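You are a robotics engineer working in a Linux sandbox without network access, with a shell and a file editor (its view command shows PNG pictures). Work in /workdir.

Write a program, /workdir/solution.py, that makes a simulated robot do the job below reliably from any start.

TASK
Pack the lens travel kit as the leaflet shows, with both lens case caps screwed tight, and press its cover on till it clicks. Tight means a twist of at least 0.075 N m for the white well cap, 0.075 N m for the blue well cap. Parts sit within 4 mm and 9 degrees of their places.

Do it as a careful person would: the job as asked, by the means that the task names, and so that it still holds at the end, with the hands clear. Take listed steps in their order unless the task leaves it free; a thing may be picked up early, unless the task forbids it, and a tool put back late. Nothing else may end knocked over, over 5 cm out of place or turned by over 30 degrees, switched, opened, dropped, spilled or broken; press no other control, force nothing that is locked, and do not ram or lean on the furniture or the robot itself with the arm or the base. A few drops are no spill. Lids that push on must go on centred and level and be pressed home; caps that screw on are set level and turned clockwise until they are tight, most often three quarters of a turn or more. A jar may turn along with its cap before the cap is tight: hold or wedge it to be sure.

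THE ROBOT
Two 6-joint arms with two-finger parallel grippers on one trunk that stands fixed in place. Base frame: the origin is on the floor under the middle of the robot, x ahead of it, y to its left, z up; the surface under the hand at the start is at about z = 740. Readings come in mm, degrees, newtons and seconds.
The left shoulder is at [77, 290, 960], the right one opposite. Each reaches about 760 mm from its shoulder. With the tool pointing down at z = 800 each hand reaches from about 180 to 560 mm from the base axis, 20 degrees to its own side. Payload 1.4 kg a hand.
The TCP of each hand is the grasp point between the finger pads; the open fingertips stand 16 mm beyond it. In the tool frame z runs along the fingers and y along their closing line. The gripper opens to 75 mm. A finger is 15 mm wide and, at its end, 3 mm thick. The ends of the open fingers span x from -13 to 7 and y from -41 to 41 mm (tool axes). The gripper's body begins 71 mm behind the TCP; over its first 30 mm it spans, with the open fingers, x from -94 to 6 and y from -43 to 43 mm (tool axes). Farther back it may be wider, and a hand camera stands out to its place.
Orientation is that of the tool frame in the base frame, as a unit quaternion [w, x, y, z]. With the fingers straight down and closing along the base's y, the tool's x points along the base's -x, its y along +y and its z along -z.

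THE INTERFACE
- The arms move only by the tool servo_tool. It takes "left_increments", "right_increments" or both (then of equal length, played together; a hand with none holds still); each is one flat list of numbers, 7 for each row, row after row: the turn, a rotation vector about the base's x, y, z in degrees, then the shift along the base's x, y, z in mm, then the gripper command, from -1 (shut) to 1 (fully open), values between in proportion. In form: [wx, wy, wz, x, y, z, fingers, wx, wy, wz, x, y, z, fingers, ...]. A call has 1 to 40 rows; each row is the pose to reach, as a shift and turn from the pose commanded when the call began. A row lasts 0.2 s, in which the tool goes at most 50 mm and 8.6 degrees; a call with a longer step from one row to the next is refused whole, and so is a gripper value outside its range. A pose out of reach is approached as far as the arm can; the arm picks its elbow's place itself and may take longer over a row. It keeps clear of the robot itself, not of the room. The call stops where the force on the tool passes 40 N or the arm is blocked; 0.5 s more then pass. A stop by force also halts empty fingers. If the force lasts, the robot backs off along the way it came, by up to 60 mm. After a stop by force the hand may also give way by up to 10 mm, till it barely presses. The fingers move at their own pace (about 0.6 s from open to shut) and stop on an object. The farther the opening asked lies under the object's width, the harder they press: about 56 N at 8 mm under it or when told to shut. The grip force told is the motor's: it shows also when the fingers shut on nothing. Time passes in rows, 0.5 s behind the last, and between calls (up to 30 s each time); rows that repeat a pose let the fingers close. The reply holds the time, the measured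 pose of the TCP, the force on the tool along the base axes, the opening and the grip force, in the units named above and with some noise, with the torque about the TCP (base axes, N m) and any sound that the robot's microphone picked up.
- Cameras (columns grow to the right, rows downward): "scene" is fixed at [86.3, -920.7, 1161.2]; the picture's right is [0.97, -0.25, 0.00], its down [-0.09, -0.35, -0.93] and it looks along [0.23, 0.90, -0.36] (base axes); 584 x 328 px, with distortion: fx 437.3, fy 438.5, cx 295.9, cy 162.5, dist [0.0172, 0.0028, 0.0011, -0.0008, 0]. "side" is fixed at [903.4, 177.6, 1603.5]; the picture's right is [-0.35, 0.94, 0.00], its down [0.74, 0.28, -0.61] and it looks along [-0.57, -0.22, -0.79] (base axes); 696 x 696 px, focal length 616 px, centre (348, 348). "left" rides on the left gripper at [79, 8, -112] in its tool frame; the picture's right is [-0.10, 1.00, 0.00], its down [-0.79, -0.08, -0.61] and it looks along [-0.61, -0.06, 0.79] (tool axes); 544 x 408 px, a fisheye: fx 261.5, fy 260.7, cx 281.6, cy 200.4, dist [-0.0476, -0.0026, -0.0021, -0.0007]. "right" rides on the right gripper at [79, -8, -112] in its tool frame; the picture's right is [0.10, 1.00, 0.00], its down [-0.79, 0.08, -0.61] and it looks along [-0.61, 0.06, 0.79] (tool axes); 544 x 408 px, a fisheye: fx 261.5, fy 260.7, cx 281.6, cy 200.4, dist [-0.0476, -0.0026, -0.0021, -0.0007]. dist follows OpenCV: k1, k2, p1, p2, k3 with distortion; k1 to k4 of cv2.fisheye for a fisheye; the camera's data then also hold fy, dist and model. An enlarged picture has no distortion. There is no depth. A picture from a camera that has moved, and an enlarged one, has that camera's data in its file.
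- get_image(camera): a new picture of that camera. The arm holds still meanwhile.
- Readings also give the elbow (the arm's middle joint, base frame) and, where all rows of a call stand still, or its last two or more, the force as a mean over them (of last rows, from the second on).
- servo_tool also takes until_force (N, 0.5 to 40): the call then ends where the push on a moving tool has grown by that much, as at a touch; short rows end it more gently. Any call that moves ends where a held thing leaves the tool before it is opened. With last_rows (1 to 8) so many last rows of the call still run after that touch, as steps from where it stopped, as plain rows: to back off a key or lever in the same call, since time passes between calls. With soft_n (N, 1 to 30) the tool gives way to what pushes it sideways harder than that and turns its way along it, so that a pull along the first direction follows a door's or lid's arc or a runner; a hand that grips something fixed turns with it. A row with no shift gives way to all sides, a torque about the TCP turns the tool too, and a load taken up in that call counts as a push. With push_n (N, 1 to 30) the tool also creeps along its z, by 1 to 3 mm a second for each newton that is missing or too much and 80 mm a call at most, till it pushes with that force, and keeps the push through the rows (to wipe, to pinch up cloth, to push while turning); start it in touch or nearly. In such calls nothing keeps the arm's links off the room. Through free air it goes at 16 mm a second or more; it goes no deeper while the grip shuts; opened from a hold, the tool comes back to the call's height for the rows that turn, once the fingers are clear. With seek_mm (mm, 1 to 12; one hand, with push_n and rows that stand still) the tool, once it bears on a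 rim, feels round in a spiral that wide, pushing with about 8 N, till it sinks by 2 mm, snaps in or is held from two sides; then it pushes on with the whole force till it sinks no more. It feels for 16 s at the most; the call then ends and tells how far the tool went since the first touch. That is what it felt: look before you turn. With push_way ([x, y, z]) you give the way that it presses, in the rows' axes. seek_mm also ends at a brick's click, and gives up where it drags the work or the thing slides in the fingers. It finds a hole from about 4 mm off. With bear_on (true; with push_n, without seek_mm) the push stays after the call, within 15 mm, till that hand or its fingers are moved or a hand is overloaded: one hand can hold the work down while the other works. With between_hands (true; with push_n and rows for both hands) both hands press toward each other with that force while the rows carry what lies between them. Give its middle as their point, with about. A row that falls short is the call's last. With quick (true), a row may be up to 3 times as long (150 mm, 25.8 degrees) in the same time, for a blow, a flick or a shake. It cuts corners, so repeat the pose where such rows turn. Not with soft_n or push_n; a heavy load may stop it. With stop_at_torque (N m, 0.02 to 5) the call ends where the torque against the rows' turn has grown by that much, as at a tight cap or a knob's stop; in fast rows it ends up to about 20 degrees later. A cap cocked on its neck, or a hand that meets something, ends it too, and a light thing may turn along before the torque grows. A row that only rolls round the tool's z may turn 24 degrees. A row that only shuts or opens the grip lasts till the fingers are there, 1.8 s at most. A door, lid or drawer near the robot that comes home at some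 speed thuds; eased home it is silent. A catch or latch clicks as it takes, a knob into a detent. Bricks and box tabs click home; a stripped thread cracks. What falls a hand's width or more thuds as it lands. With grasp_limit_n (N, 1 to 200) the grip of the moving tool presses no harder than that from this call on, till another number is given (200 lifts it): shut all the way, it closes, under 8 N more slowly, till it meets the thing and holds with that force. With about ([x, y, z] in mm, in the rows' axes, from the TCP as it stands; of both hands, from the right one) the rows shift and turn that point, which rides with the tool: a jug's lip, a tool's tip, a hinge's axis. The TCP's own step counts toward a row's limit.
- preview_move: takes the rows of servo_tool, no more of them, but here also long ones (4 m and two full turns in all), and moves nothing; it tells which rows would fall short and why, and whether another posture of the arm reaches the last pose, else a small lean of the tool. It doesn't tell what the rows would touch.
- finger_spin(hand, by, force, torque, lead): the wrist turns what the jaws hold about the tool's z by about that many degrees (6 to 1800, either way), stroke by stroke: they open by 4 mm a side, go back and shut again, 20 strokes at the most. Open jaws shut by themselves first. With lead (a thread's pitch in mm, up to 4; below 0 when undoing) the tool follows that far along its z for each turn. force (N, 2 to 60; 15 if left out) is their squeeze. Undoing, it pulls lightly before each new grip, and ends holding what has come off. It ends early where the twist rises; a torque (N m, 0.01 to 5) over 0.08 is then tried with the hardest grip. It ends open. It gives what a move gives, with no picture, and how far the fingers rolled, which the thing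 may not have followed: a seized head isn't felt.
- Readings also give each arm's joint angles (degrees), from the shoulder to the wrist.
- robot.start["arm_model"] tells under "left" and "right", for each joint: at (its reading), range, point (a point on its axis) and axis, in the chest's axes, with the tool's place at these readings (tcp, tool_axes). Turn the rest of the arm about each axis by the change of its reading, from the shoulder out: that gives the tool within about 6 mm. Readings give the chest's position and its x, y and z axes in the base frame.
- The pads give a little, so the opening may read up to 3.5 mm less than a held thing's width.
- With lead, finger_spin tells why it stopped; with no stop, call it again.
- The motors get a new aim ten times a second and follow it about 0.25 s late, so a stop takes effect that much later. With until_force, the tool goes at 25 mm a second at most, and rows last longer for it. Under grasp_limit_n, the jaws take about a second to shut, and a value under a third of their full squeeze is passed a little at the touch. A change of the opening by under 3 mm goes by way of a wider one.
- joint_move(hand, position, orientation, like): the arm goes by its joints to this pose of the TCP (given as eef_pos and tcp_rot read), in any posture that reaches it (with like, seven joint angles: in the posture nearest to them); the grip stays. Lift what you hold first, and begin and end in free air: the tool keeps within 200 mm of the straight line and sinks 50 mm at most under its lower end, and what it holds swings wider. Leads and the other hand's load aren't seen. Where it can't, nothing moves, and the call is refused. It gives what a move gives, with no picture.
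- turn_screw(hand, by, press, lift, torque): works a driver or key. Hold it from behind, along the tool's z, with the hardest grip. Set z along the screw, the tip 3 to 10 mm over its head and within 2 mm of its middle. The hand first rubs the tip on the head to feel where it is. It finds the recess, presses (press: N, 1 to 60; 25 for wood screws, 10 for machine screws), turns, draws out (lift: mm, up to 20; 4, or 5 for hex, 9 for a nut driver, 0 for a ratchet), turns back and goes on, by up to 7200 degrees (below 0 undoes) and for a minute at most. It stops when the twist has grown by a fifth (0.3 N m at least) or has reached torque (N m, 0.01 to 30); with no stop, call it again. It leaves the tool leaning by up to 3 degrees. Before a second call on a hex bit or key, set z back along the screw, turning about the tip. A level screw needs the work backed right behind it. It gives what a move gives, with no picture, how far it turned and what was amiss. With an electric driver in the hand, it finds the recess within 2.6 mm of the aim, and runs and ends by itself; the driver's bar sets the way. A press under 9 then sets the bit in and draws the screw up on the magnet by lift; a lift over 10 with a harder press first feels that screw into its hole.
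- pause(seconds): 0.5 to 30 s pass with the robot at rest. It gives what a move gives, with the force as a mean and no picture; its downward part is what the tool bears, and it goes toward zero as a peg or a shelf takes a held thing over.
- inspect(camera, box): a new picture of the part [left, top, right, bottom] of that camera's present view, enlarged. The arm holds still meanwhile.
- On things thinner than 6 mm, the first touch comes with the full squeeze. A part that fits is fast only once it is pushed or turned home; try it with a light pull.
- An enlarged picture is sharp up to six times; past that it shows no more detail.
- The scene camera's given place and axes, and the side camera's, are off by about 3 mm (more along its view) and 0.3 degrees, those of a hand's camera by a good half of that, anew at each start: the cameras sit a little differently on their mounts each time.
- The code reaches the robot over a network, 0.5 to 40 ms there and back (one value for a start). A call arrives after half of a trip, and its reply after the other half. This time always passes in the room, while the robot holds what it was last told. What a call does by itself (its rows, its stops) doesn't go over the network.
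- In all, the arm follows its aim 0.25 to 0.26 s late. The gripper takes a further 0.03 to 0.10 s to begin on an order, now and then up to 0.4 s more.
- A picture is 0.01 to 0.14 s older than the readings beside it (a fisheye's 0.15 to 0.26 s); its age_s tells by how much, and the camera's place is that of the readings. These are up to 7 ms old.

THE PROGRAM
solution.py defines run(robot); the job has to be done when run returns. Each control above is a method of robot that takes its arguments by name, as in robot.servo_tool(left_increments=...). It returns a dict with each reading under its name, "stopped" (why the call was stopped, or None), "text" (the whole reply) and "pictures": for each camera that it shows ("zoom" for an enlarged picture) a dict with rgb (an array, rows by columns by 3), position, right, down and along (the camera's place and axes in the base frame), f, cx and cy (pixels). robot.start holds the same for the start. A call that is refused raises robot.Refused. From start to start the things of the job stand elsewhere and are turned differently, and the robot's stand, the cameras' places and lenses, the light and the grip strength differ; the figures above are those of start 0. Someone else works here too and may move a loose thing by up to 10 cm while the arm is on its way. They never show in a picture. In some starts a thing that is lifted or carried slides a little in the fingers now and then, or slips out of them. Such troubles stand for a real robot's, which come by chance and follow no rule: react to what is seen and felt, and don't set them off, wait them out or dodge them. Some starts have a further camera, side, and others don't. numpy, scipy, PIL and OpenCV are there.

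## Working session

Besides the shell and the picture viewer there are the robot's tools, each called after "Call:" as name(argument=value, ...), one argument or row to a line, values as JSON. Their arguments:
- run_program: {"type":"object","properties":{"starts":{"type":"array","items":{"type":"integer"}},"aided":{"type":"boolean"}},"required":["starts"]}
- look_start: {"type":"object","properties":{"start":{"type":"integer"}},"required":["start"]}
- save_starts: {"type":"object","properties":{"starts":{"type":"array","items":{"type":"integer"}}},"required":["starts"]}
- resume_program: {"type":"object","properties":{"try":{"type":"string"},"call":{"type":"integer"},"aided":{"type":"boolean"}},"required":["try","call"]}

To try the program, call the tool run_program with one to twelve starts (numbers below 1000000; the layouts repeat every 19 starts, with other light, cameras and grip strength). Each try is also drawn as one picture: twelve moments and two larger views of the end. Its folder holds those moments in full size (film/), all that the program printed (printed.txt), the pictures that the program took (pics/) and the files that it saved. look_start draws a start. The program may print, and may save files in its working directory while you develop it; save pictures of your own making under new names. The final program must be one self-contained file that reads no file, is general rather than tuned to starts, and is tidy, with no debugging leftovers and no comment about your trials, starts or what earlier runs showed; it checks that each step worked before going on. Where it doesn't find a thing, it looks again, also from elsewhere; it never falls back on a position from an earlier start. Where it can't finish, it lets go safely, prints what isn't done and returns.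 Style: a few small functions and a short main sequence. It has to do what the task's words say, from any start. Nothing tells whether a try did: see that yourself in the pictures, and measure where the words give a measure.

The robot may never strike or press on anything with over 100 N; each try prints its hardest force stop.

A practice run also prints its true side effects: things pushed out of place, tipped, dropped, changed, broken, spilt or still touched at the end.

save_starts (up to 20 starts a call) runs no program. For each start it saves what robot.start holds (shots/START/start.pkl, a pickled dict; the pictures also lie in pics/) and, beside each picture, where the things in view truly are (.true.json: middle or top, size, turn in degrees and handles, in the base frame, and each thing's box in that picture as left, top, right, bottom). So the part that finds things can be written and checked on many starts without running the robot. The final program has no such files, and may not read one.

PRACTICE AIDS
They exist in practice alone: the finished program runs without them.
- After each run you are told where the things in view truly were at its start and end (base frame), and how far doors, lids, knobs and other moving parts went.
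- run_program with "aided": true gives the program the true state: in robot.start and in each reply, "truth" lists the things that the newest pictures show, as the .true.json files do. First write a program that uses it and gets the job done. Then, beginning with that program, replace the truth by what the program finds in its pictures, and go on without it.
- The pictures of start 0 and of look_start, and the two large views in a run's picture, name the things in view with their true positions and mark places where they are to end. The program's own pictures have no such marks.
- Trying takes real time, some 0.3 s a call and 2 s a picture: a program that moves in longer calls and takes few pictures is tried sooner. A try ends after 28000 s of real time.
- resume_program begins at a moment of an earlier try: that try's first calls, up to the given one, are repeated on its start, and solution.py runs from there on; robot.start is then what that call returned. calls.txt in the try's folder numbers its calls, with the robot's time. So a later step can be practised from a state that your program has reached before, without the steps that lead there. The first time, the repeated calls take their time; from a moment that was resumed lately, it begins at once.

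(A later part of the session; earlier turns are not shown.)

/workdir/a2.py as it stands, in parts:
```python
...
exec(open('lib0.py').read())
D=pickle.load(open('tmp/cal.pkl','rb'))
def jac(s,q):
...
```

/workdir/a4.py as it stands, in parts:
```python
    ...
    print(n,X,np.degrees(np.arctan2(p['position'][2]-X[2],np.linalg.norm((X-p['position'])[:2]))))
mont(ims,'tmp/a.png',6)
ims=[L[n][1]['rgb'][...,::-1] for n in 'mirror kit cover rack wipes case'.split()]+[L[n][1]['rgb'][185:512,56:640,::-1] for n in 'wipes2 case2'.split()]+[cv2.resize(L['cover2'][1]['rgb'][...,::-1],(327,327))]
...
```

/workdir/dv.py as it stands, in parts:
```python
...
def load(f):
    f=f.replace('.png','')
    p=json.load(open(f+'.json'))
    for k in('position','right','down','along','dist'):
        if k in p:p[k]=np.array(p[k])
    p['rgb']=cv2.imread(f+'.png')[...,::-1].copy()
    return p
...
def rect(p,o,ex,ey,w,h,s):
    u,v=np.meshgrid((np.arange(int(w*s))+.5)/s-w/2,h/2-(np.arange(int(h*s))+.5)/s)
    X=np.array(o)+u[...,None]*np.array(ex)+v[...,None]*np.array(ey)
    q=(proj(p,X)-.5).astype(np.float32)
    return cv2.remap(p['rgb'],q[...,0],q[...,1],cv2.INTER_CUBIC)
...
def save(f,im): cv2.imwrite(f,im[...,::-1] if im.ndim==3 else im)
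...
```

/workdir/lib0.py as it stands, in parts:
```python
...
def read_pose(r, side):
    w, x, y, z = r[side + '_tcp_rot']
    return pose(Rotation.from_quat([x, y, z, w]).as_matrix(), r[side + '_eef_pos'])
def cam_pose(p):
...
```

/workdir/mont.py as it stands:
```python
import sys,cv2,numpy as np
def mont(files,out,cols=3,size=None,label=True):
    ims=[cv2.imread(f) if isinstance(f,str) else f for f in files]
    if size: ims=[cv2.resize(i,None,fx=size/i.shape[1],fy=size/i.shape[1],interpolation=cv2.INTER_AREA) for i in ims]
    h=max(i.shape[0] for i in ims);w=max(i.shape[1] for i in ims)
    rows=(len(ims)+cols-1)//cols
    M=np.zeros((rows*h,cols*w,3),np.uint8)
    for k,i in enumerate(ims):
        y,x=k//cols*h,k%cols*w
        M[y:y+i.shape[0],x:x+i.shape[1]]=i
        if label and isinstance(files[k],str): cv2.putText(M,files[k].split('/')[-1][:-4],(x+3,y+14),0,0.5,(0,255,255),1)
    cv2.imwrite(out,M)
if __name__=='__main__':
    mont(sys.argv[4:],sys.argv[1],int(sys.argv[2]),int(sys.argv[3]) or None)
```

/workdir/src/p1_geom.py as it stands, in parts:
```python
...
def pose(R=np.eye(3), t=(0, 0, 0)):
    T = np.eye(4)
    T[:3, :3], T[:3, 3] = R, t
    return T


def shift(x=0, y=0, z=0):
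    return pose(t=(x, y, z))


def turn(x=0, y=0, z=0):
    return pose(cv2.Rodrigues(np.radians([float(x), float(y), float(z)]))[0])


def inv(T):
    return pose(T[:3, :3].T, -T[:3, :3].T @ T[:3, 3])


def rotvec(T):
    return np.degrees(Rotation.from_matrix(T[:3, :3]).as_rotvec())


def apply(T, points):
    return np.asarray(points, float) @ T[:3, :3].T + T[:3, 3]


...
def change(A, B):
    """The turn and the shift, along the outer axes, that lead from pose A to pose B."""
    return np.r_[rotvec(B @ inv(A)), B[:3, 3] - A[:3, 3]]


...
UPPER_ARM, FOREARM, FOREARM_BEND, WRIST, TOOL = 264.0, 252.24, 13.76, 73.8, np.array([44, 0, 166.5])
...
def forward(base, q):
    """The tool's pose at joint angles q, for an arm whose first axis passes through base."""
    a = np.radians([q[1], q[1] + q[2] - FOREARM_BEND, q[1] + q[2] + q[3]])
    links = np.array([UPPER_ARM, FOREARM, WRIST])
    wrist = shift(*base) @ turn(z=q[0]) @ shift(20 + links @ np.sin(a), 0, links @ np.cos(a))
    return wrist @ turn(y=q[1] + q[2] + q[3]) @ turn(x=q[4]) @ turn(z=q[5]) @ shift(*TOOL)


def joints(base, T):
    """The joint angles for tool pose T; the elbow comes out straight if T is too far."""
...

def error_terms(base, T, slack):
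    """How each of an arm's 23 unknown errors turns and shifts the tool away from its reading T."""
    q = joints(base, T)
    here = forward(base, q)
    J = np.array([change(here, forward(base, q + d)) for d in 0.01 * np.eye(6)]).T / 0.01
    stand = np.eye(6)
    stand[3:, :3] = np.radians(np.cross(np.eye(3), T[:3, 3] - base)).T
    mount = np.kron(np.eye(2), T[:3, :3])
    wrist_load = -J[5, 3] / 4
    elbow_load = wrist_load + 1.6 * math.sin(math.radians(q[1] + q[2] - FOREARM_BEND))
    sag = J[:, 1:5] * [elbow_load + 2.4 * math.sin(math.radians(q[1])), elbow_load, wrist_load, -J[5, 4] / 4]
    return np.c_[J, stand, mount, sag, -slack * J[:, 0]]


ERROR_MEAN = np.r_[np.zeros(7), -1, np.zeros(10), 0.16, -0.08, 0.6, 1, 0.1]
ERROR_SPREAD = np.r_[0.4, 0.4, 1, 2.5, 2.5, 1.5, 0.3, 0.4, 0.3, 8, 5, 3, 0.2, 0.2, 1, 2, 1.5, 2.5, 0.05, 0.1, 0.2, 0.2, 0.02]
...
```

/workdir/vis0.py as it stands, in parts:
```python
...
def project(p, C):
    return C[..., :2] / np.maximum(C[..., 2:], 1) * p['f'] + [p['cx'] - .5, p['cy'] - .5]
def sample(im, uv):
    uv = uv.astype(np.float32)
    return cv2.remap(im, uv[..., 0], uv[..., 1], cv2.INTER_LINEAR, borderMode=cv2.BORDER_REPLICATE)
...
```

```bash
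cd /workdir && cat > a5.py <<'E'
from dv import *
from scipy.optimize import least_squares
exec(open('src/p1_geom.py').read())
D=pickle.load(open('tmp/cal.pkl','rb'))
def read_pose(r, side):
    w, x, y, z = r[side + '_tcp_rot']
    return pose(Rotation.from_quat([x, y, z, w]).as_matrix(), r[side + '_eef_pos'])
def tp(base,q,play,e,c):
    upper,fore,wrist=np.sin(np.radians(np.cumsum(q[1:4])-[0,FOREARM_BEND,0]))
    cp=np.cos(np.radians(q[1:4].sum())); s5,s6=np.sin(np.radians(q[4:])); c5,c6=np.cos(np.radians(q[4:]))
    wrist=wrist*(.3+.73*c5 if c>=0 else 1)+max(c,0)*c6*cp
    loads=np.array([-play,wrist+1.6*fore+2.4*upper,wrist+1.6*fore,wrist,(cp if c>=0 else -1)*(.73*s5-max(c,0)*s6*c5),0])
    return shift(*(base+e[9:12]))@turn(*e[6:9])@forward(np.zeros(3),q+e[:6]+loads*np.r_[e[18:23],0])@turn(*e[12:15])@shift(*e[15:18])
for c in (-1,0,.1,.19):
  print(c);R=[]
  for (st,s),L in D.items():
    base=np.array([60,300*(1 if s=='left' else -1),960.])
    Ms=np.array([inv(read_pose(r,s))@C for T,r,C,*_ in L]); M=pose(Rot.from_matrix(Ms[:,:3,:3]).mean().as_matrix(),Ms[:,:3,3].mean(0))
    qp=None;X=[]
    for T,r,C,S,n,sig,K in L:
        Rd=C@inv(M);Tt=K@inv(S)@inv(M);q=joints(base,Rd)
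        sg=0 if qp is None else np.sign(q-qp)[0];qp=q
        if n>450:X.append((q,sg,Tt))
    res=lambda e:np.array([change(tp(base,q,sg,e,c),Tt) for q,sg,Tt in X])
    o=least_squares(lambda e:np.r_[(res(e)/[.08,.08,.08,.3,.3,.3]).ravel(),(e-ERROR_MEAN)/ERROR_SPREAD],ERROR_MEAN,max_nfev=6)
    R.append(res(o.x).std(0))
    if c in(-1,0):print(' ',st,s[0],R[-1],o.x)
    if c==-1 and st==0: print(M[:3,3],rotvec(M))
  print(np.mean(R,0))
E
time python3 a5.py
```

```text
-1
  0 l [0.09 0.06 0.07 0.22 0.3  0.22] [-0.21  0.11  0.26 -1.42 -1.76 -0.68  0.09 -0.85 -0.11 -8.37 -2.55 -1.17  0.04 -0.05 -0.3   1.71  0.   -1.91  0.11  0.14 -0.16  0.54  0.13]
[  78.54    7.92 -111.8 ] [-28.41 -31.33  91.72]
  0 r [0.1  0.07 0.07 0.4  0.49 0.28] [ 0.22 -0.05  0.21 -1.15  0.12  1.6   0.04 -0.43  0.12 -2.88 -4.71 -1.93  0.04 -0.01  0.99  0.37 -0.83 -4.25  0.12  0.1  -0.04  0.52  0.13]
[  79.1    -7.83 -112.28] [-30.56 -27.68  81.08]
  3 l [0.1  0.08 0.07 0.3  0.27 0.26] [ 0.54  0.26  1.23 -1.61  0.87  0.48  0.25 -1.34  0.3  -5.19 -3.05 -0.23 -0.11  0.08  0.53  0.01 -0.92  0.4   0.12  0.12 -0.1   0.44  0.13]
  3 r [0.1  0.09 0.08 0.44 0.43 0.19] [-0.12  0.41  0.17  0.51 -1.78 -0.76 -0.17 -0.84 -0.07  5.41 -3.37 -1.53 -0.05 -0.25 -0.35 -1.65  0.03  1.64  0.07  0.13 -0.03  0.75  0.13]
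  6 l [0.1  0.06 0.07 0.31 0.46 0.28] [-0.08 -0.14  0.71  1.9   0.26 -0.61  0.2  -0.84 -0.04  9.57  1.25 -3.51  0.15  0.04 -0.29 -0.97  0.07 -0.61  0.09  0.14 -0.11  0.57  0.12]
  6 r [0.11 0.1  0.05 0.26 0.22 0.26] [ 0.51  0.18 -0.15  2.58  3.63  1.92  0.34 -0.48  0.29  5.65  2.69 -4.36  0.01  0.13  0.59 -3.11  0.78  2.11  0.11  0.11 -0.1   0.75  0.13]
[0.1  0.08 0.07 0.32 0.36 0.25]
0
  0 l [0.09 0.06 0.07 0.22 0.3  0.22] [-0.21  0.11  0.27 -1.41 -1.76 -0.68  0.09 -0.85 -0.11 -8.36 -2.55 -1.2   0.04 -0.05 -0.3   1.71  0.   -1.93  0.11  0.14 -0.17  0.54  0.13]
  0 r [0.1  0.07 0.07 0.4  0.49 0.28] [ 0.21 -0.04  0.21 -1.15  0.12  1.6   0.04 -0.43  0.12 -2.88 -4.7  -1.93  0.04 -0.01  0.99  0.37 -0.83 -4.26  0.12  0.1  -0.05  0.51  0.13]
  3 l [0.1  0.08 0.07 0.3  0.27 0.26] [ 0.54  0.25  1.24 -1.61  0.87  0.48  0.25 -1.34  0.3  -5.18 -3.05 -0.25 -0.11  0.08  0.53  0.01 -0.91  0.39  0.12  0.12 -0.11  0.43  0.12]
  3 r [0.1  0.09 0.08 0.44 0.43 0.19] [-0.12  0.4   0.17  0.51 -1.78 -0.76 -0.17 -0.84 -0.07  5.41 -3.36 -1.54 -0.05 -0.25 -0.35 -1.66  0.03  1.64  0.07  0.13 -0.03  0.74  0.13]
  6 l [0.1  0.06 0.07 0.31 0.46 0.28] [-0.08 -0.15  0.72  1.9   0.26 -0.61  0.2  -0.84 -0.04  9.58  1.25 -3.53  0.15  0.04 -0.3  -0.97  0.07 -0.62  0.09  0.14 -0.11  0.57  0.12]
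  6 r [0.11 0.1  0.05 0.26 0.21 0.26] [ 0.51  0.17 -0.13  2.58  3.63  1.92  0.34 -0.48  0.29  5.65  2.7  -4.39  0.01  0.13  0.59 -3.11  0.78  2.1   0.11  0.11 -0.11  0.74  0.13]
[0.1  0.08 0.07 0.32 0.36 0.25]
0.1
[0.1  0.08 0.07 0.32 0.36 0.25]
0.19
[0.1  0.08 0.07 0.32 0.36 0.25]
real	0m17.955s
user	0m17.960s
sys	0m0.080s
```

```bash
cd /workdir && python3 - <<'E'
from dv import *
L=pickle.load(open('runs/009_start2/log.pkl','rb'))
s,r,p,k=L[0]
print({a:b for a,b in p.items() if a!='rgb'})
print({a:b for a,b in r.items()})
E
cat e2.py a3.py
```

```text
{'position': array([ 199.4,  390.2, 1061.9]), 'right': array([0.1, 1. , 0. ]), 'down': array([ 0.79, -0.08,  0.61]), 'along': array([ 0.61, -0.06, -0.79]), 'f': 269.4, 'cx': 270.8, 'cy': 474.0, 'age_s': 0.228}
{'stopped': None, 'text': 'time: 5.0\nleft_eef_pos: [277.8, 381.5, 949.6]\nleft_tcp_rot: [-0.003, 0.0, 1.0, 0.002]\nleft_force: [-2.6, -0.2, 0.3]\nleft_mean force: [-1.57, 0.02, -0.18]\nleft_ft_torque: [0.06, 0.0, -0.01]\nleft_finger_gap: 0.0\nleft_grasp_force: 45.1\nleft_joint angles: [-17.1, 1.2, 0.0, 110.4, 68.6, 90.3, -17.2]\nleft_elbow: [84.1, 307.0, 1224.0]\nright_eef_pos: [269.8, -400.1, 948.6]\nright_tcp_rot: [-0.006, -0.001, 1.0, -0.001]\nright_force: [2.0, -0.6, -0.7]\nright_mean force: [1.63, -0.97, 0.71]\nright_ft_torque: [-0.02, 0.03, 0.04]\nright_finger_gap: 0.0\nright_grasp_force: 40.2\nright_joint angles: [-21.3, 1.2, 0.0, 110.7, 68.7, 90.3, -21.4]\nright_elbow: [84.1, -308.9, 1224.0]\nchest position: [0.1, 0.1, 960.0]\nchest axes: [[1.0, 0.0, 0.0], [0.0, 1.0, 0.0], [0.0, 0.0, 1.0]]', 'time': 5.0, 'left_eef_pos': [277.8, 381.5, 949.6], 'left_tcp_rot': [-0.003, 0.0, 1.0, 0.002], 'left_force': [-2.6, -0.2, 0.3], 'left_mean force': [-1.57, 0.02, -0.18], 'left_ft_torque': [0.06, 0.0, -0.01], 'left_finger_gap':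 0.0, 'left_grasp_force': 45.1, 'left_joint angles': [-17.1, 1.2, 0.0, 110.4, 68.6, 90.3, -17.2], 'left_elbow': [84.1, 307.0, 1224.0], 'right_eef_pos': [269.8, -400.1, 948.6], 'right_tcp_rot': [-0.006, -0.001, 1.0, -0.001], 'right_force': [2.0, -0.6, -0.7], 'right_mean force': [1.63, -0.97, 0.71], 'right_ft_torque': [-0.02, 0.03, 0.04], 'right_finger_gap': 0.0, 'right_grasp_force': 40.2, 'right_joint angles': [-21.3, 1.2, 0.0, 110.7, 68.7, 90.3, -21.4], 'right_elbow': [84.1, -308.9, 1224.0], 'chest position': [0.1, 0.1, 960.0], 'chest axes': [[1.0, 0.0, 0.0], [0.0, 1.0, 0.0], [0.0, 0.0, 1.0]], 'pictures': {}}
def run(robot):
    a=Arm(robot,'right'); LOG=[]
    rng=np.random.default_rng(1)
    def go(tag,T,**k):
        r=a.move(T,**k); LOG.append((tag,T,k,{k:v for k,v in r.items() if k!='truth'}))
    def pause(tag):
        r=robot.pause(seconds=.5); LOG.append((tag,a.cmd,{},{k:v for k,v in r.items() if k!='truth'}))
    sh=lambda d: pose(t=d)@a.cmd
    for P in ([430,-80,860],[330,-200,880],[400,-20,870]):
        go('big',pose(DOWN,P)); pause('p')
        for i in range(6): go('h1',a.cmd)
        pause('p')
        for n in (4,10,20): go('h%d'%n,a.cmd,hold=n-1)
        for n in (1,3,6,12,25):
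            go('dn%d'%n,sh([0,0,-10]),step=10.01/n); go('h1',a.cmd); go('h1',a.cmd)
            go('up%d'%n,sh([0,0,10]),step=10.01/n); go('h1',a.cmd); go('h1',a.cmd)
    for i in range(100):
        go('r',sh(unit(rng.normal(size=3))*rng.choice([.5,1,2,4])),hold=int(rng.choice([0,0,1,3])))
    pickle.dump(LOG,open('log.pkl','wb'))
    print('\n'*3000)
from dv import *
import sys
exec(open('lib0.py').read())
def jac(s,q):
    T=fk(s,q);J=[]
    for i in range(6):
        d=np.zeros(6);d[i]=.01;U=fk(s,q+d);J.append(np.r_[rotvec(U[:3,:3]@T[:3,:3].T),U[:3,3]-T[:3,3]]/.01)
    return np.array(J).T
L=pickle.load(open(sorted(glob.glob('runs/*/log.pkl'))[-1],'rb'))
s='right'
for tag,T,k,r in L[int(sys.argv[1]):int(sys.argv[2])]:
    R=read_pose(r,s);q=ik(s,R);J=jac(s,q)
    tau=J[:3].T@r[s+'_ft_torque']+J[3:].T@r[s+'_force']*180/np.pi/1000
    print('%-5s'%tag,r['time'],(R[:3,3]-T[:3,3]).round(1),(q-ik(s,T)).round(2),tau.round(1)[:4])
```

```bash
cd /workdir && cat runs/009_start2/pics/006_zoom.json; echo; python3 - <<'E'
from dv import *
from mont import mont
ims=[]
for s in range(19):
    p=load(glob.glob(f'shots/{s}/pics/*side.png')[0])
    im=rect(p,[500,0,745],[0,-1,0],[1,0,0],1400,900,.32)
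    im=im[...,::-1].copy(); cv2.putText(im,str(s),(5,20),0,.7,(0,255,255),2)
    ims.append(im)
ims.append(ims[0]*0)
cv2.imwrite('tmp/a.png',np.vstack([np.hstack(ims[i:i+4]) for i in range(0,20,4)]))
E
```

```text
{"position": [199.4, 390.2, 1061.9], "right": [0.0985, 0.9952, 0.0033], "down": [0.7893, -0.0802, 0.6088], "along": [0.6061, -0.0573, -0.7933], "f": 269.4, "cx": 270.8, "cy": 474.0, "age_s": 0.228}
```

View /workdir/tmp/a.png

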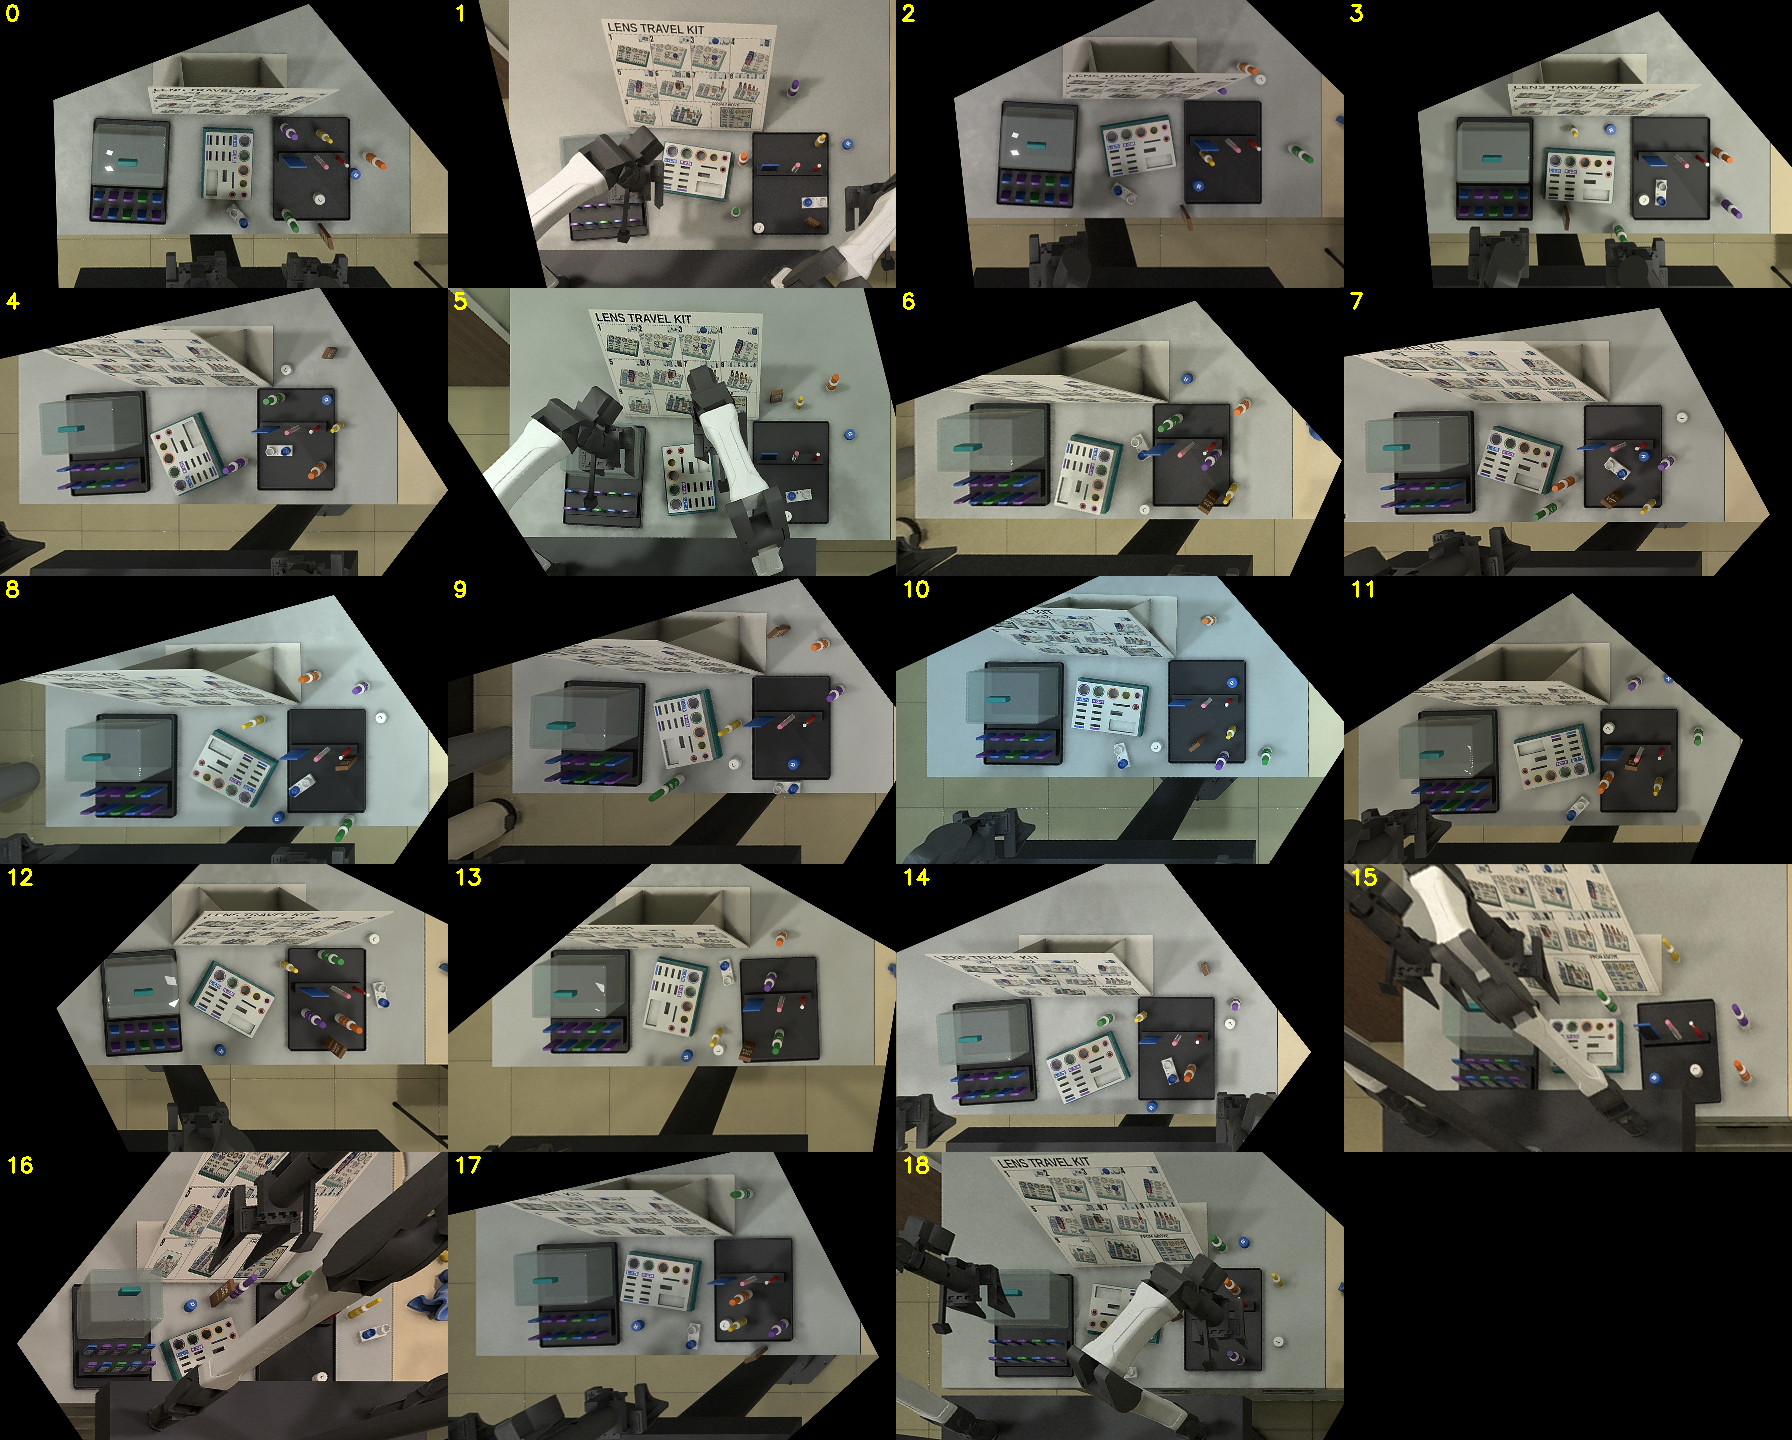

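```bash
cd /workdir && python3 - <<'E'
s=open('src/p1_geom.py').read()
i=s.index('def error_terms')
s=s[:i]+'''def true_pose(base, q, play, errors):
    """The tool's pose at the readings q, given the errors of the joints, the stand and the mount, and the sag."""
    upper, fore, wrist, side = np.sin(np.radians([q[1], q[1] + q[2] - FOREARM_BEND, q[1] + q[2] + q[3], q[4]]))
    loads = np.array([-play, wrist + 1.6 * fore + 2.4 * upper, wrist + 1.6 * fore, wrist, -0.73 * side])
    arm = forward((0, 0, 0), q + errors[:6] + np.r_[loads * errors[18:], 0])
    return shift(*base + errors[9:12]) @ turn(*errors[6:9]) @ arm @ turn(*errors[12:15]) @ shift(*errors[15:18])


ERROR_MEAN = np.r_[np.zeros(7), -0.8, np.zeros(10), 0.11, 0.13, -0.09, 0.6, 1]
ERROR_SPREAD = np.r_[0.4, 0.4, 1, 2.5, 2.5, 1.5, 0.3, 0.4, 0.3, 8, 5, 3, 0.2, 0.2, 1, 2, 1.5, 2.5, 0.02, 0.04, 0.08, 0.2, 0.2]


'''
open('src/p1_geom.py','w').write(s)
E
cat > a5.py <<'E'
from dv import *
from scipy.optimize import least_squares
exec(open('src/p1_geom.py').read())
D=pickle.load(open('tmp/cal.pkl','rb'))
def read_pose(r, side):
    w, x, y, z = r[side + '_tcp_rot']
    return pose(Rotation.from_quat([x, y, z, w]).as_matrix(), r[side + '_eef_pos'])
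for (st,s),L in D.items():
    base=np.array([60,300*(1 if s=='left' else -1),960.])
    Ms=np.array([inv(read_pose(r,s))@C for T,r,C,*_ in L]); M=pose(Rot.from_matrix(Ms[:,:3,:3]).mean().as_matrix(),Ms[:,:3,3].mean(0))
    qp=None;X=[]
    for T,r,C,S,n,sig,K in L:
        Rd=C@inv(M);Tt=K@inv(S)@inv(M);q=joints(base,Rd)
        sg=0 if qp is None else np.sign(q-qp)[0];qp=q
        if n>450:X.append((q,sg,Tt))
    res=lambda e:np.array([change(true_pose(base,q,sg,e),Tt) for q,sg,Tt in X])
    o=least_squares(lambda e:np.r_[(res(e)/[.08,.08,.08,.3,.3,.3]).ravel(),(e-ERROR_MEAN)/ERROR_SPREAD],ERROR_MEAN,max_nfev=6)
    print(' ',st,s[0],res(o.x).std(0),o.x)
E
python3 a5.py; python3 - <<'E'
from dv import *
exec(open('lib0.py').read()); exec(open('vis0.py').read())
L=pickle.load(open('runs/005_start0/log.pkl','rb'));D=pickle.load(open('tmp/cal.pkl','rb'))
S=[d[3] for k in ((0,'left'),(0,'right')) for d in D[k]]
ims=[]
for i in (3,20,40,60):
    p=L[i][3];T=S[i]
    u,v=np.meshgrid((np.arange(840)+.5)/3.5-120,90-(np.arange(630)+.5)/3.5)
    im=sample(p['rgb'],project(p,apply(T,np.stack([u,v,0*u],-1))))
    im[(abs(abs(u)-102)<.15)&((v//2)%2==0)]=(255,0,0);im[(abs(abs(v)-72)<.15)&((u//2)%2==0)]=(255,0,0)
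    cv2.putText(im,str(inv(T)[:3,3].round()),(5,15),0,.5,(255,255,0));ims.append(im)
save('tmp/a.png',np.vstack([np.hstack(ims[:2]),np.hstack(ims[2:])]))
E
```

```text
  0 l [0.05 0.05 0.06 0.2  0.28 0.19] [-0.21  0.23  0.32 -1.51 -1.75 -0.68 -0.04 -1.04 -0.12 -8.36 -2.51  0.2   0.04 -0.06 -0.31  1.69  0.01 -0.72  0.11  0.16 -0.11  0.6   1.04]
  0 r [0.07 0.04 0.07 0.37 0.49 0.27] [ 0.21 -0.05  0.31 -1.17  0.11  1.6   0.11 -0.56  0.12 -2.83 -4.69 -1.12  0.06 -0.02  0.99  0.38 -0.83 -3.19  0.12  0.13 -0.06  0.65  0.95]
  3 l [0.06 0.06 0.07 0.3  0.26 0.24] [ 0.53  0.33  1.3  -1.66  0.88  0.49  0.13 -1.51  0.3  -5.11 -3.06  0.87 -0.12  0.04  0.52 -0.03 -0.9   1.51  0.12  0.14 -0.08  0.54  1.05]
  3 r [0.06 0.09 0.07 0.4  0.43 0.19] [-0.11  0.53  0.26  0.49 -1.78 -0.75 -0.07 -1.02 -0.06  5.47 -3.52 -0.62 -0.04 -0.26 -0.34 -1.68  0.01  2.7   0.07  0.14 -0.06  0.85  0.96]
  6 l [0.08 0.05 0.06 0.3  0.43 0.27] [-0.08 -0.03  0.76  1.84  0.28 -0.6   0.1  -1.02 -0.04  9.64  1.24 -2.47  0.13  0.05 -0.3  -0.99  0.09  0.35  0.09  0.15 -0.08  0.67  1.07]
  6 r [0.07 0.05 0.04 0.27 0.2  0.25] [ 0.51  0.21 -0.05  2.51  3.57  1.93  0.45 -0.63  0.29  5.73  2.65 -2.97  0.03  0.11  0.59 -3.1   0.8   3.58  0.11  0.13 -0.08  0.87  1.15]
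```

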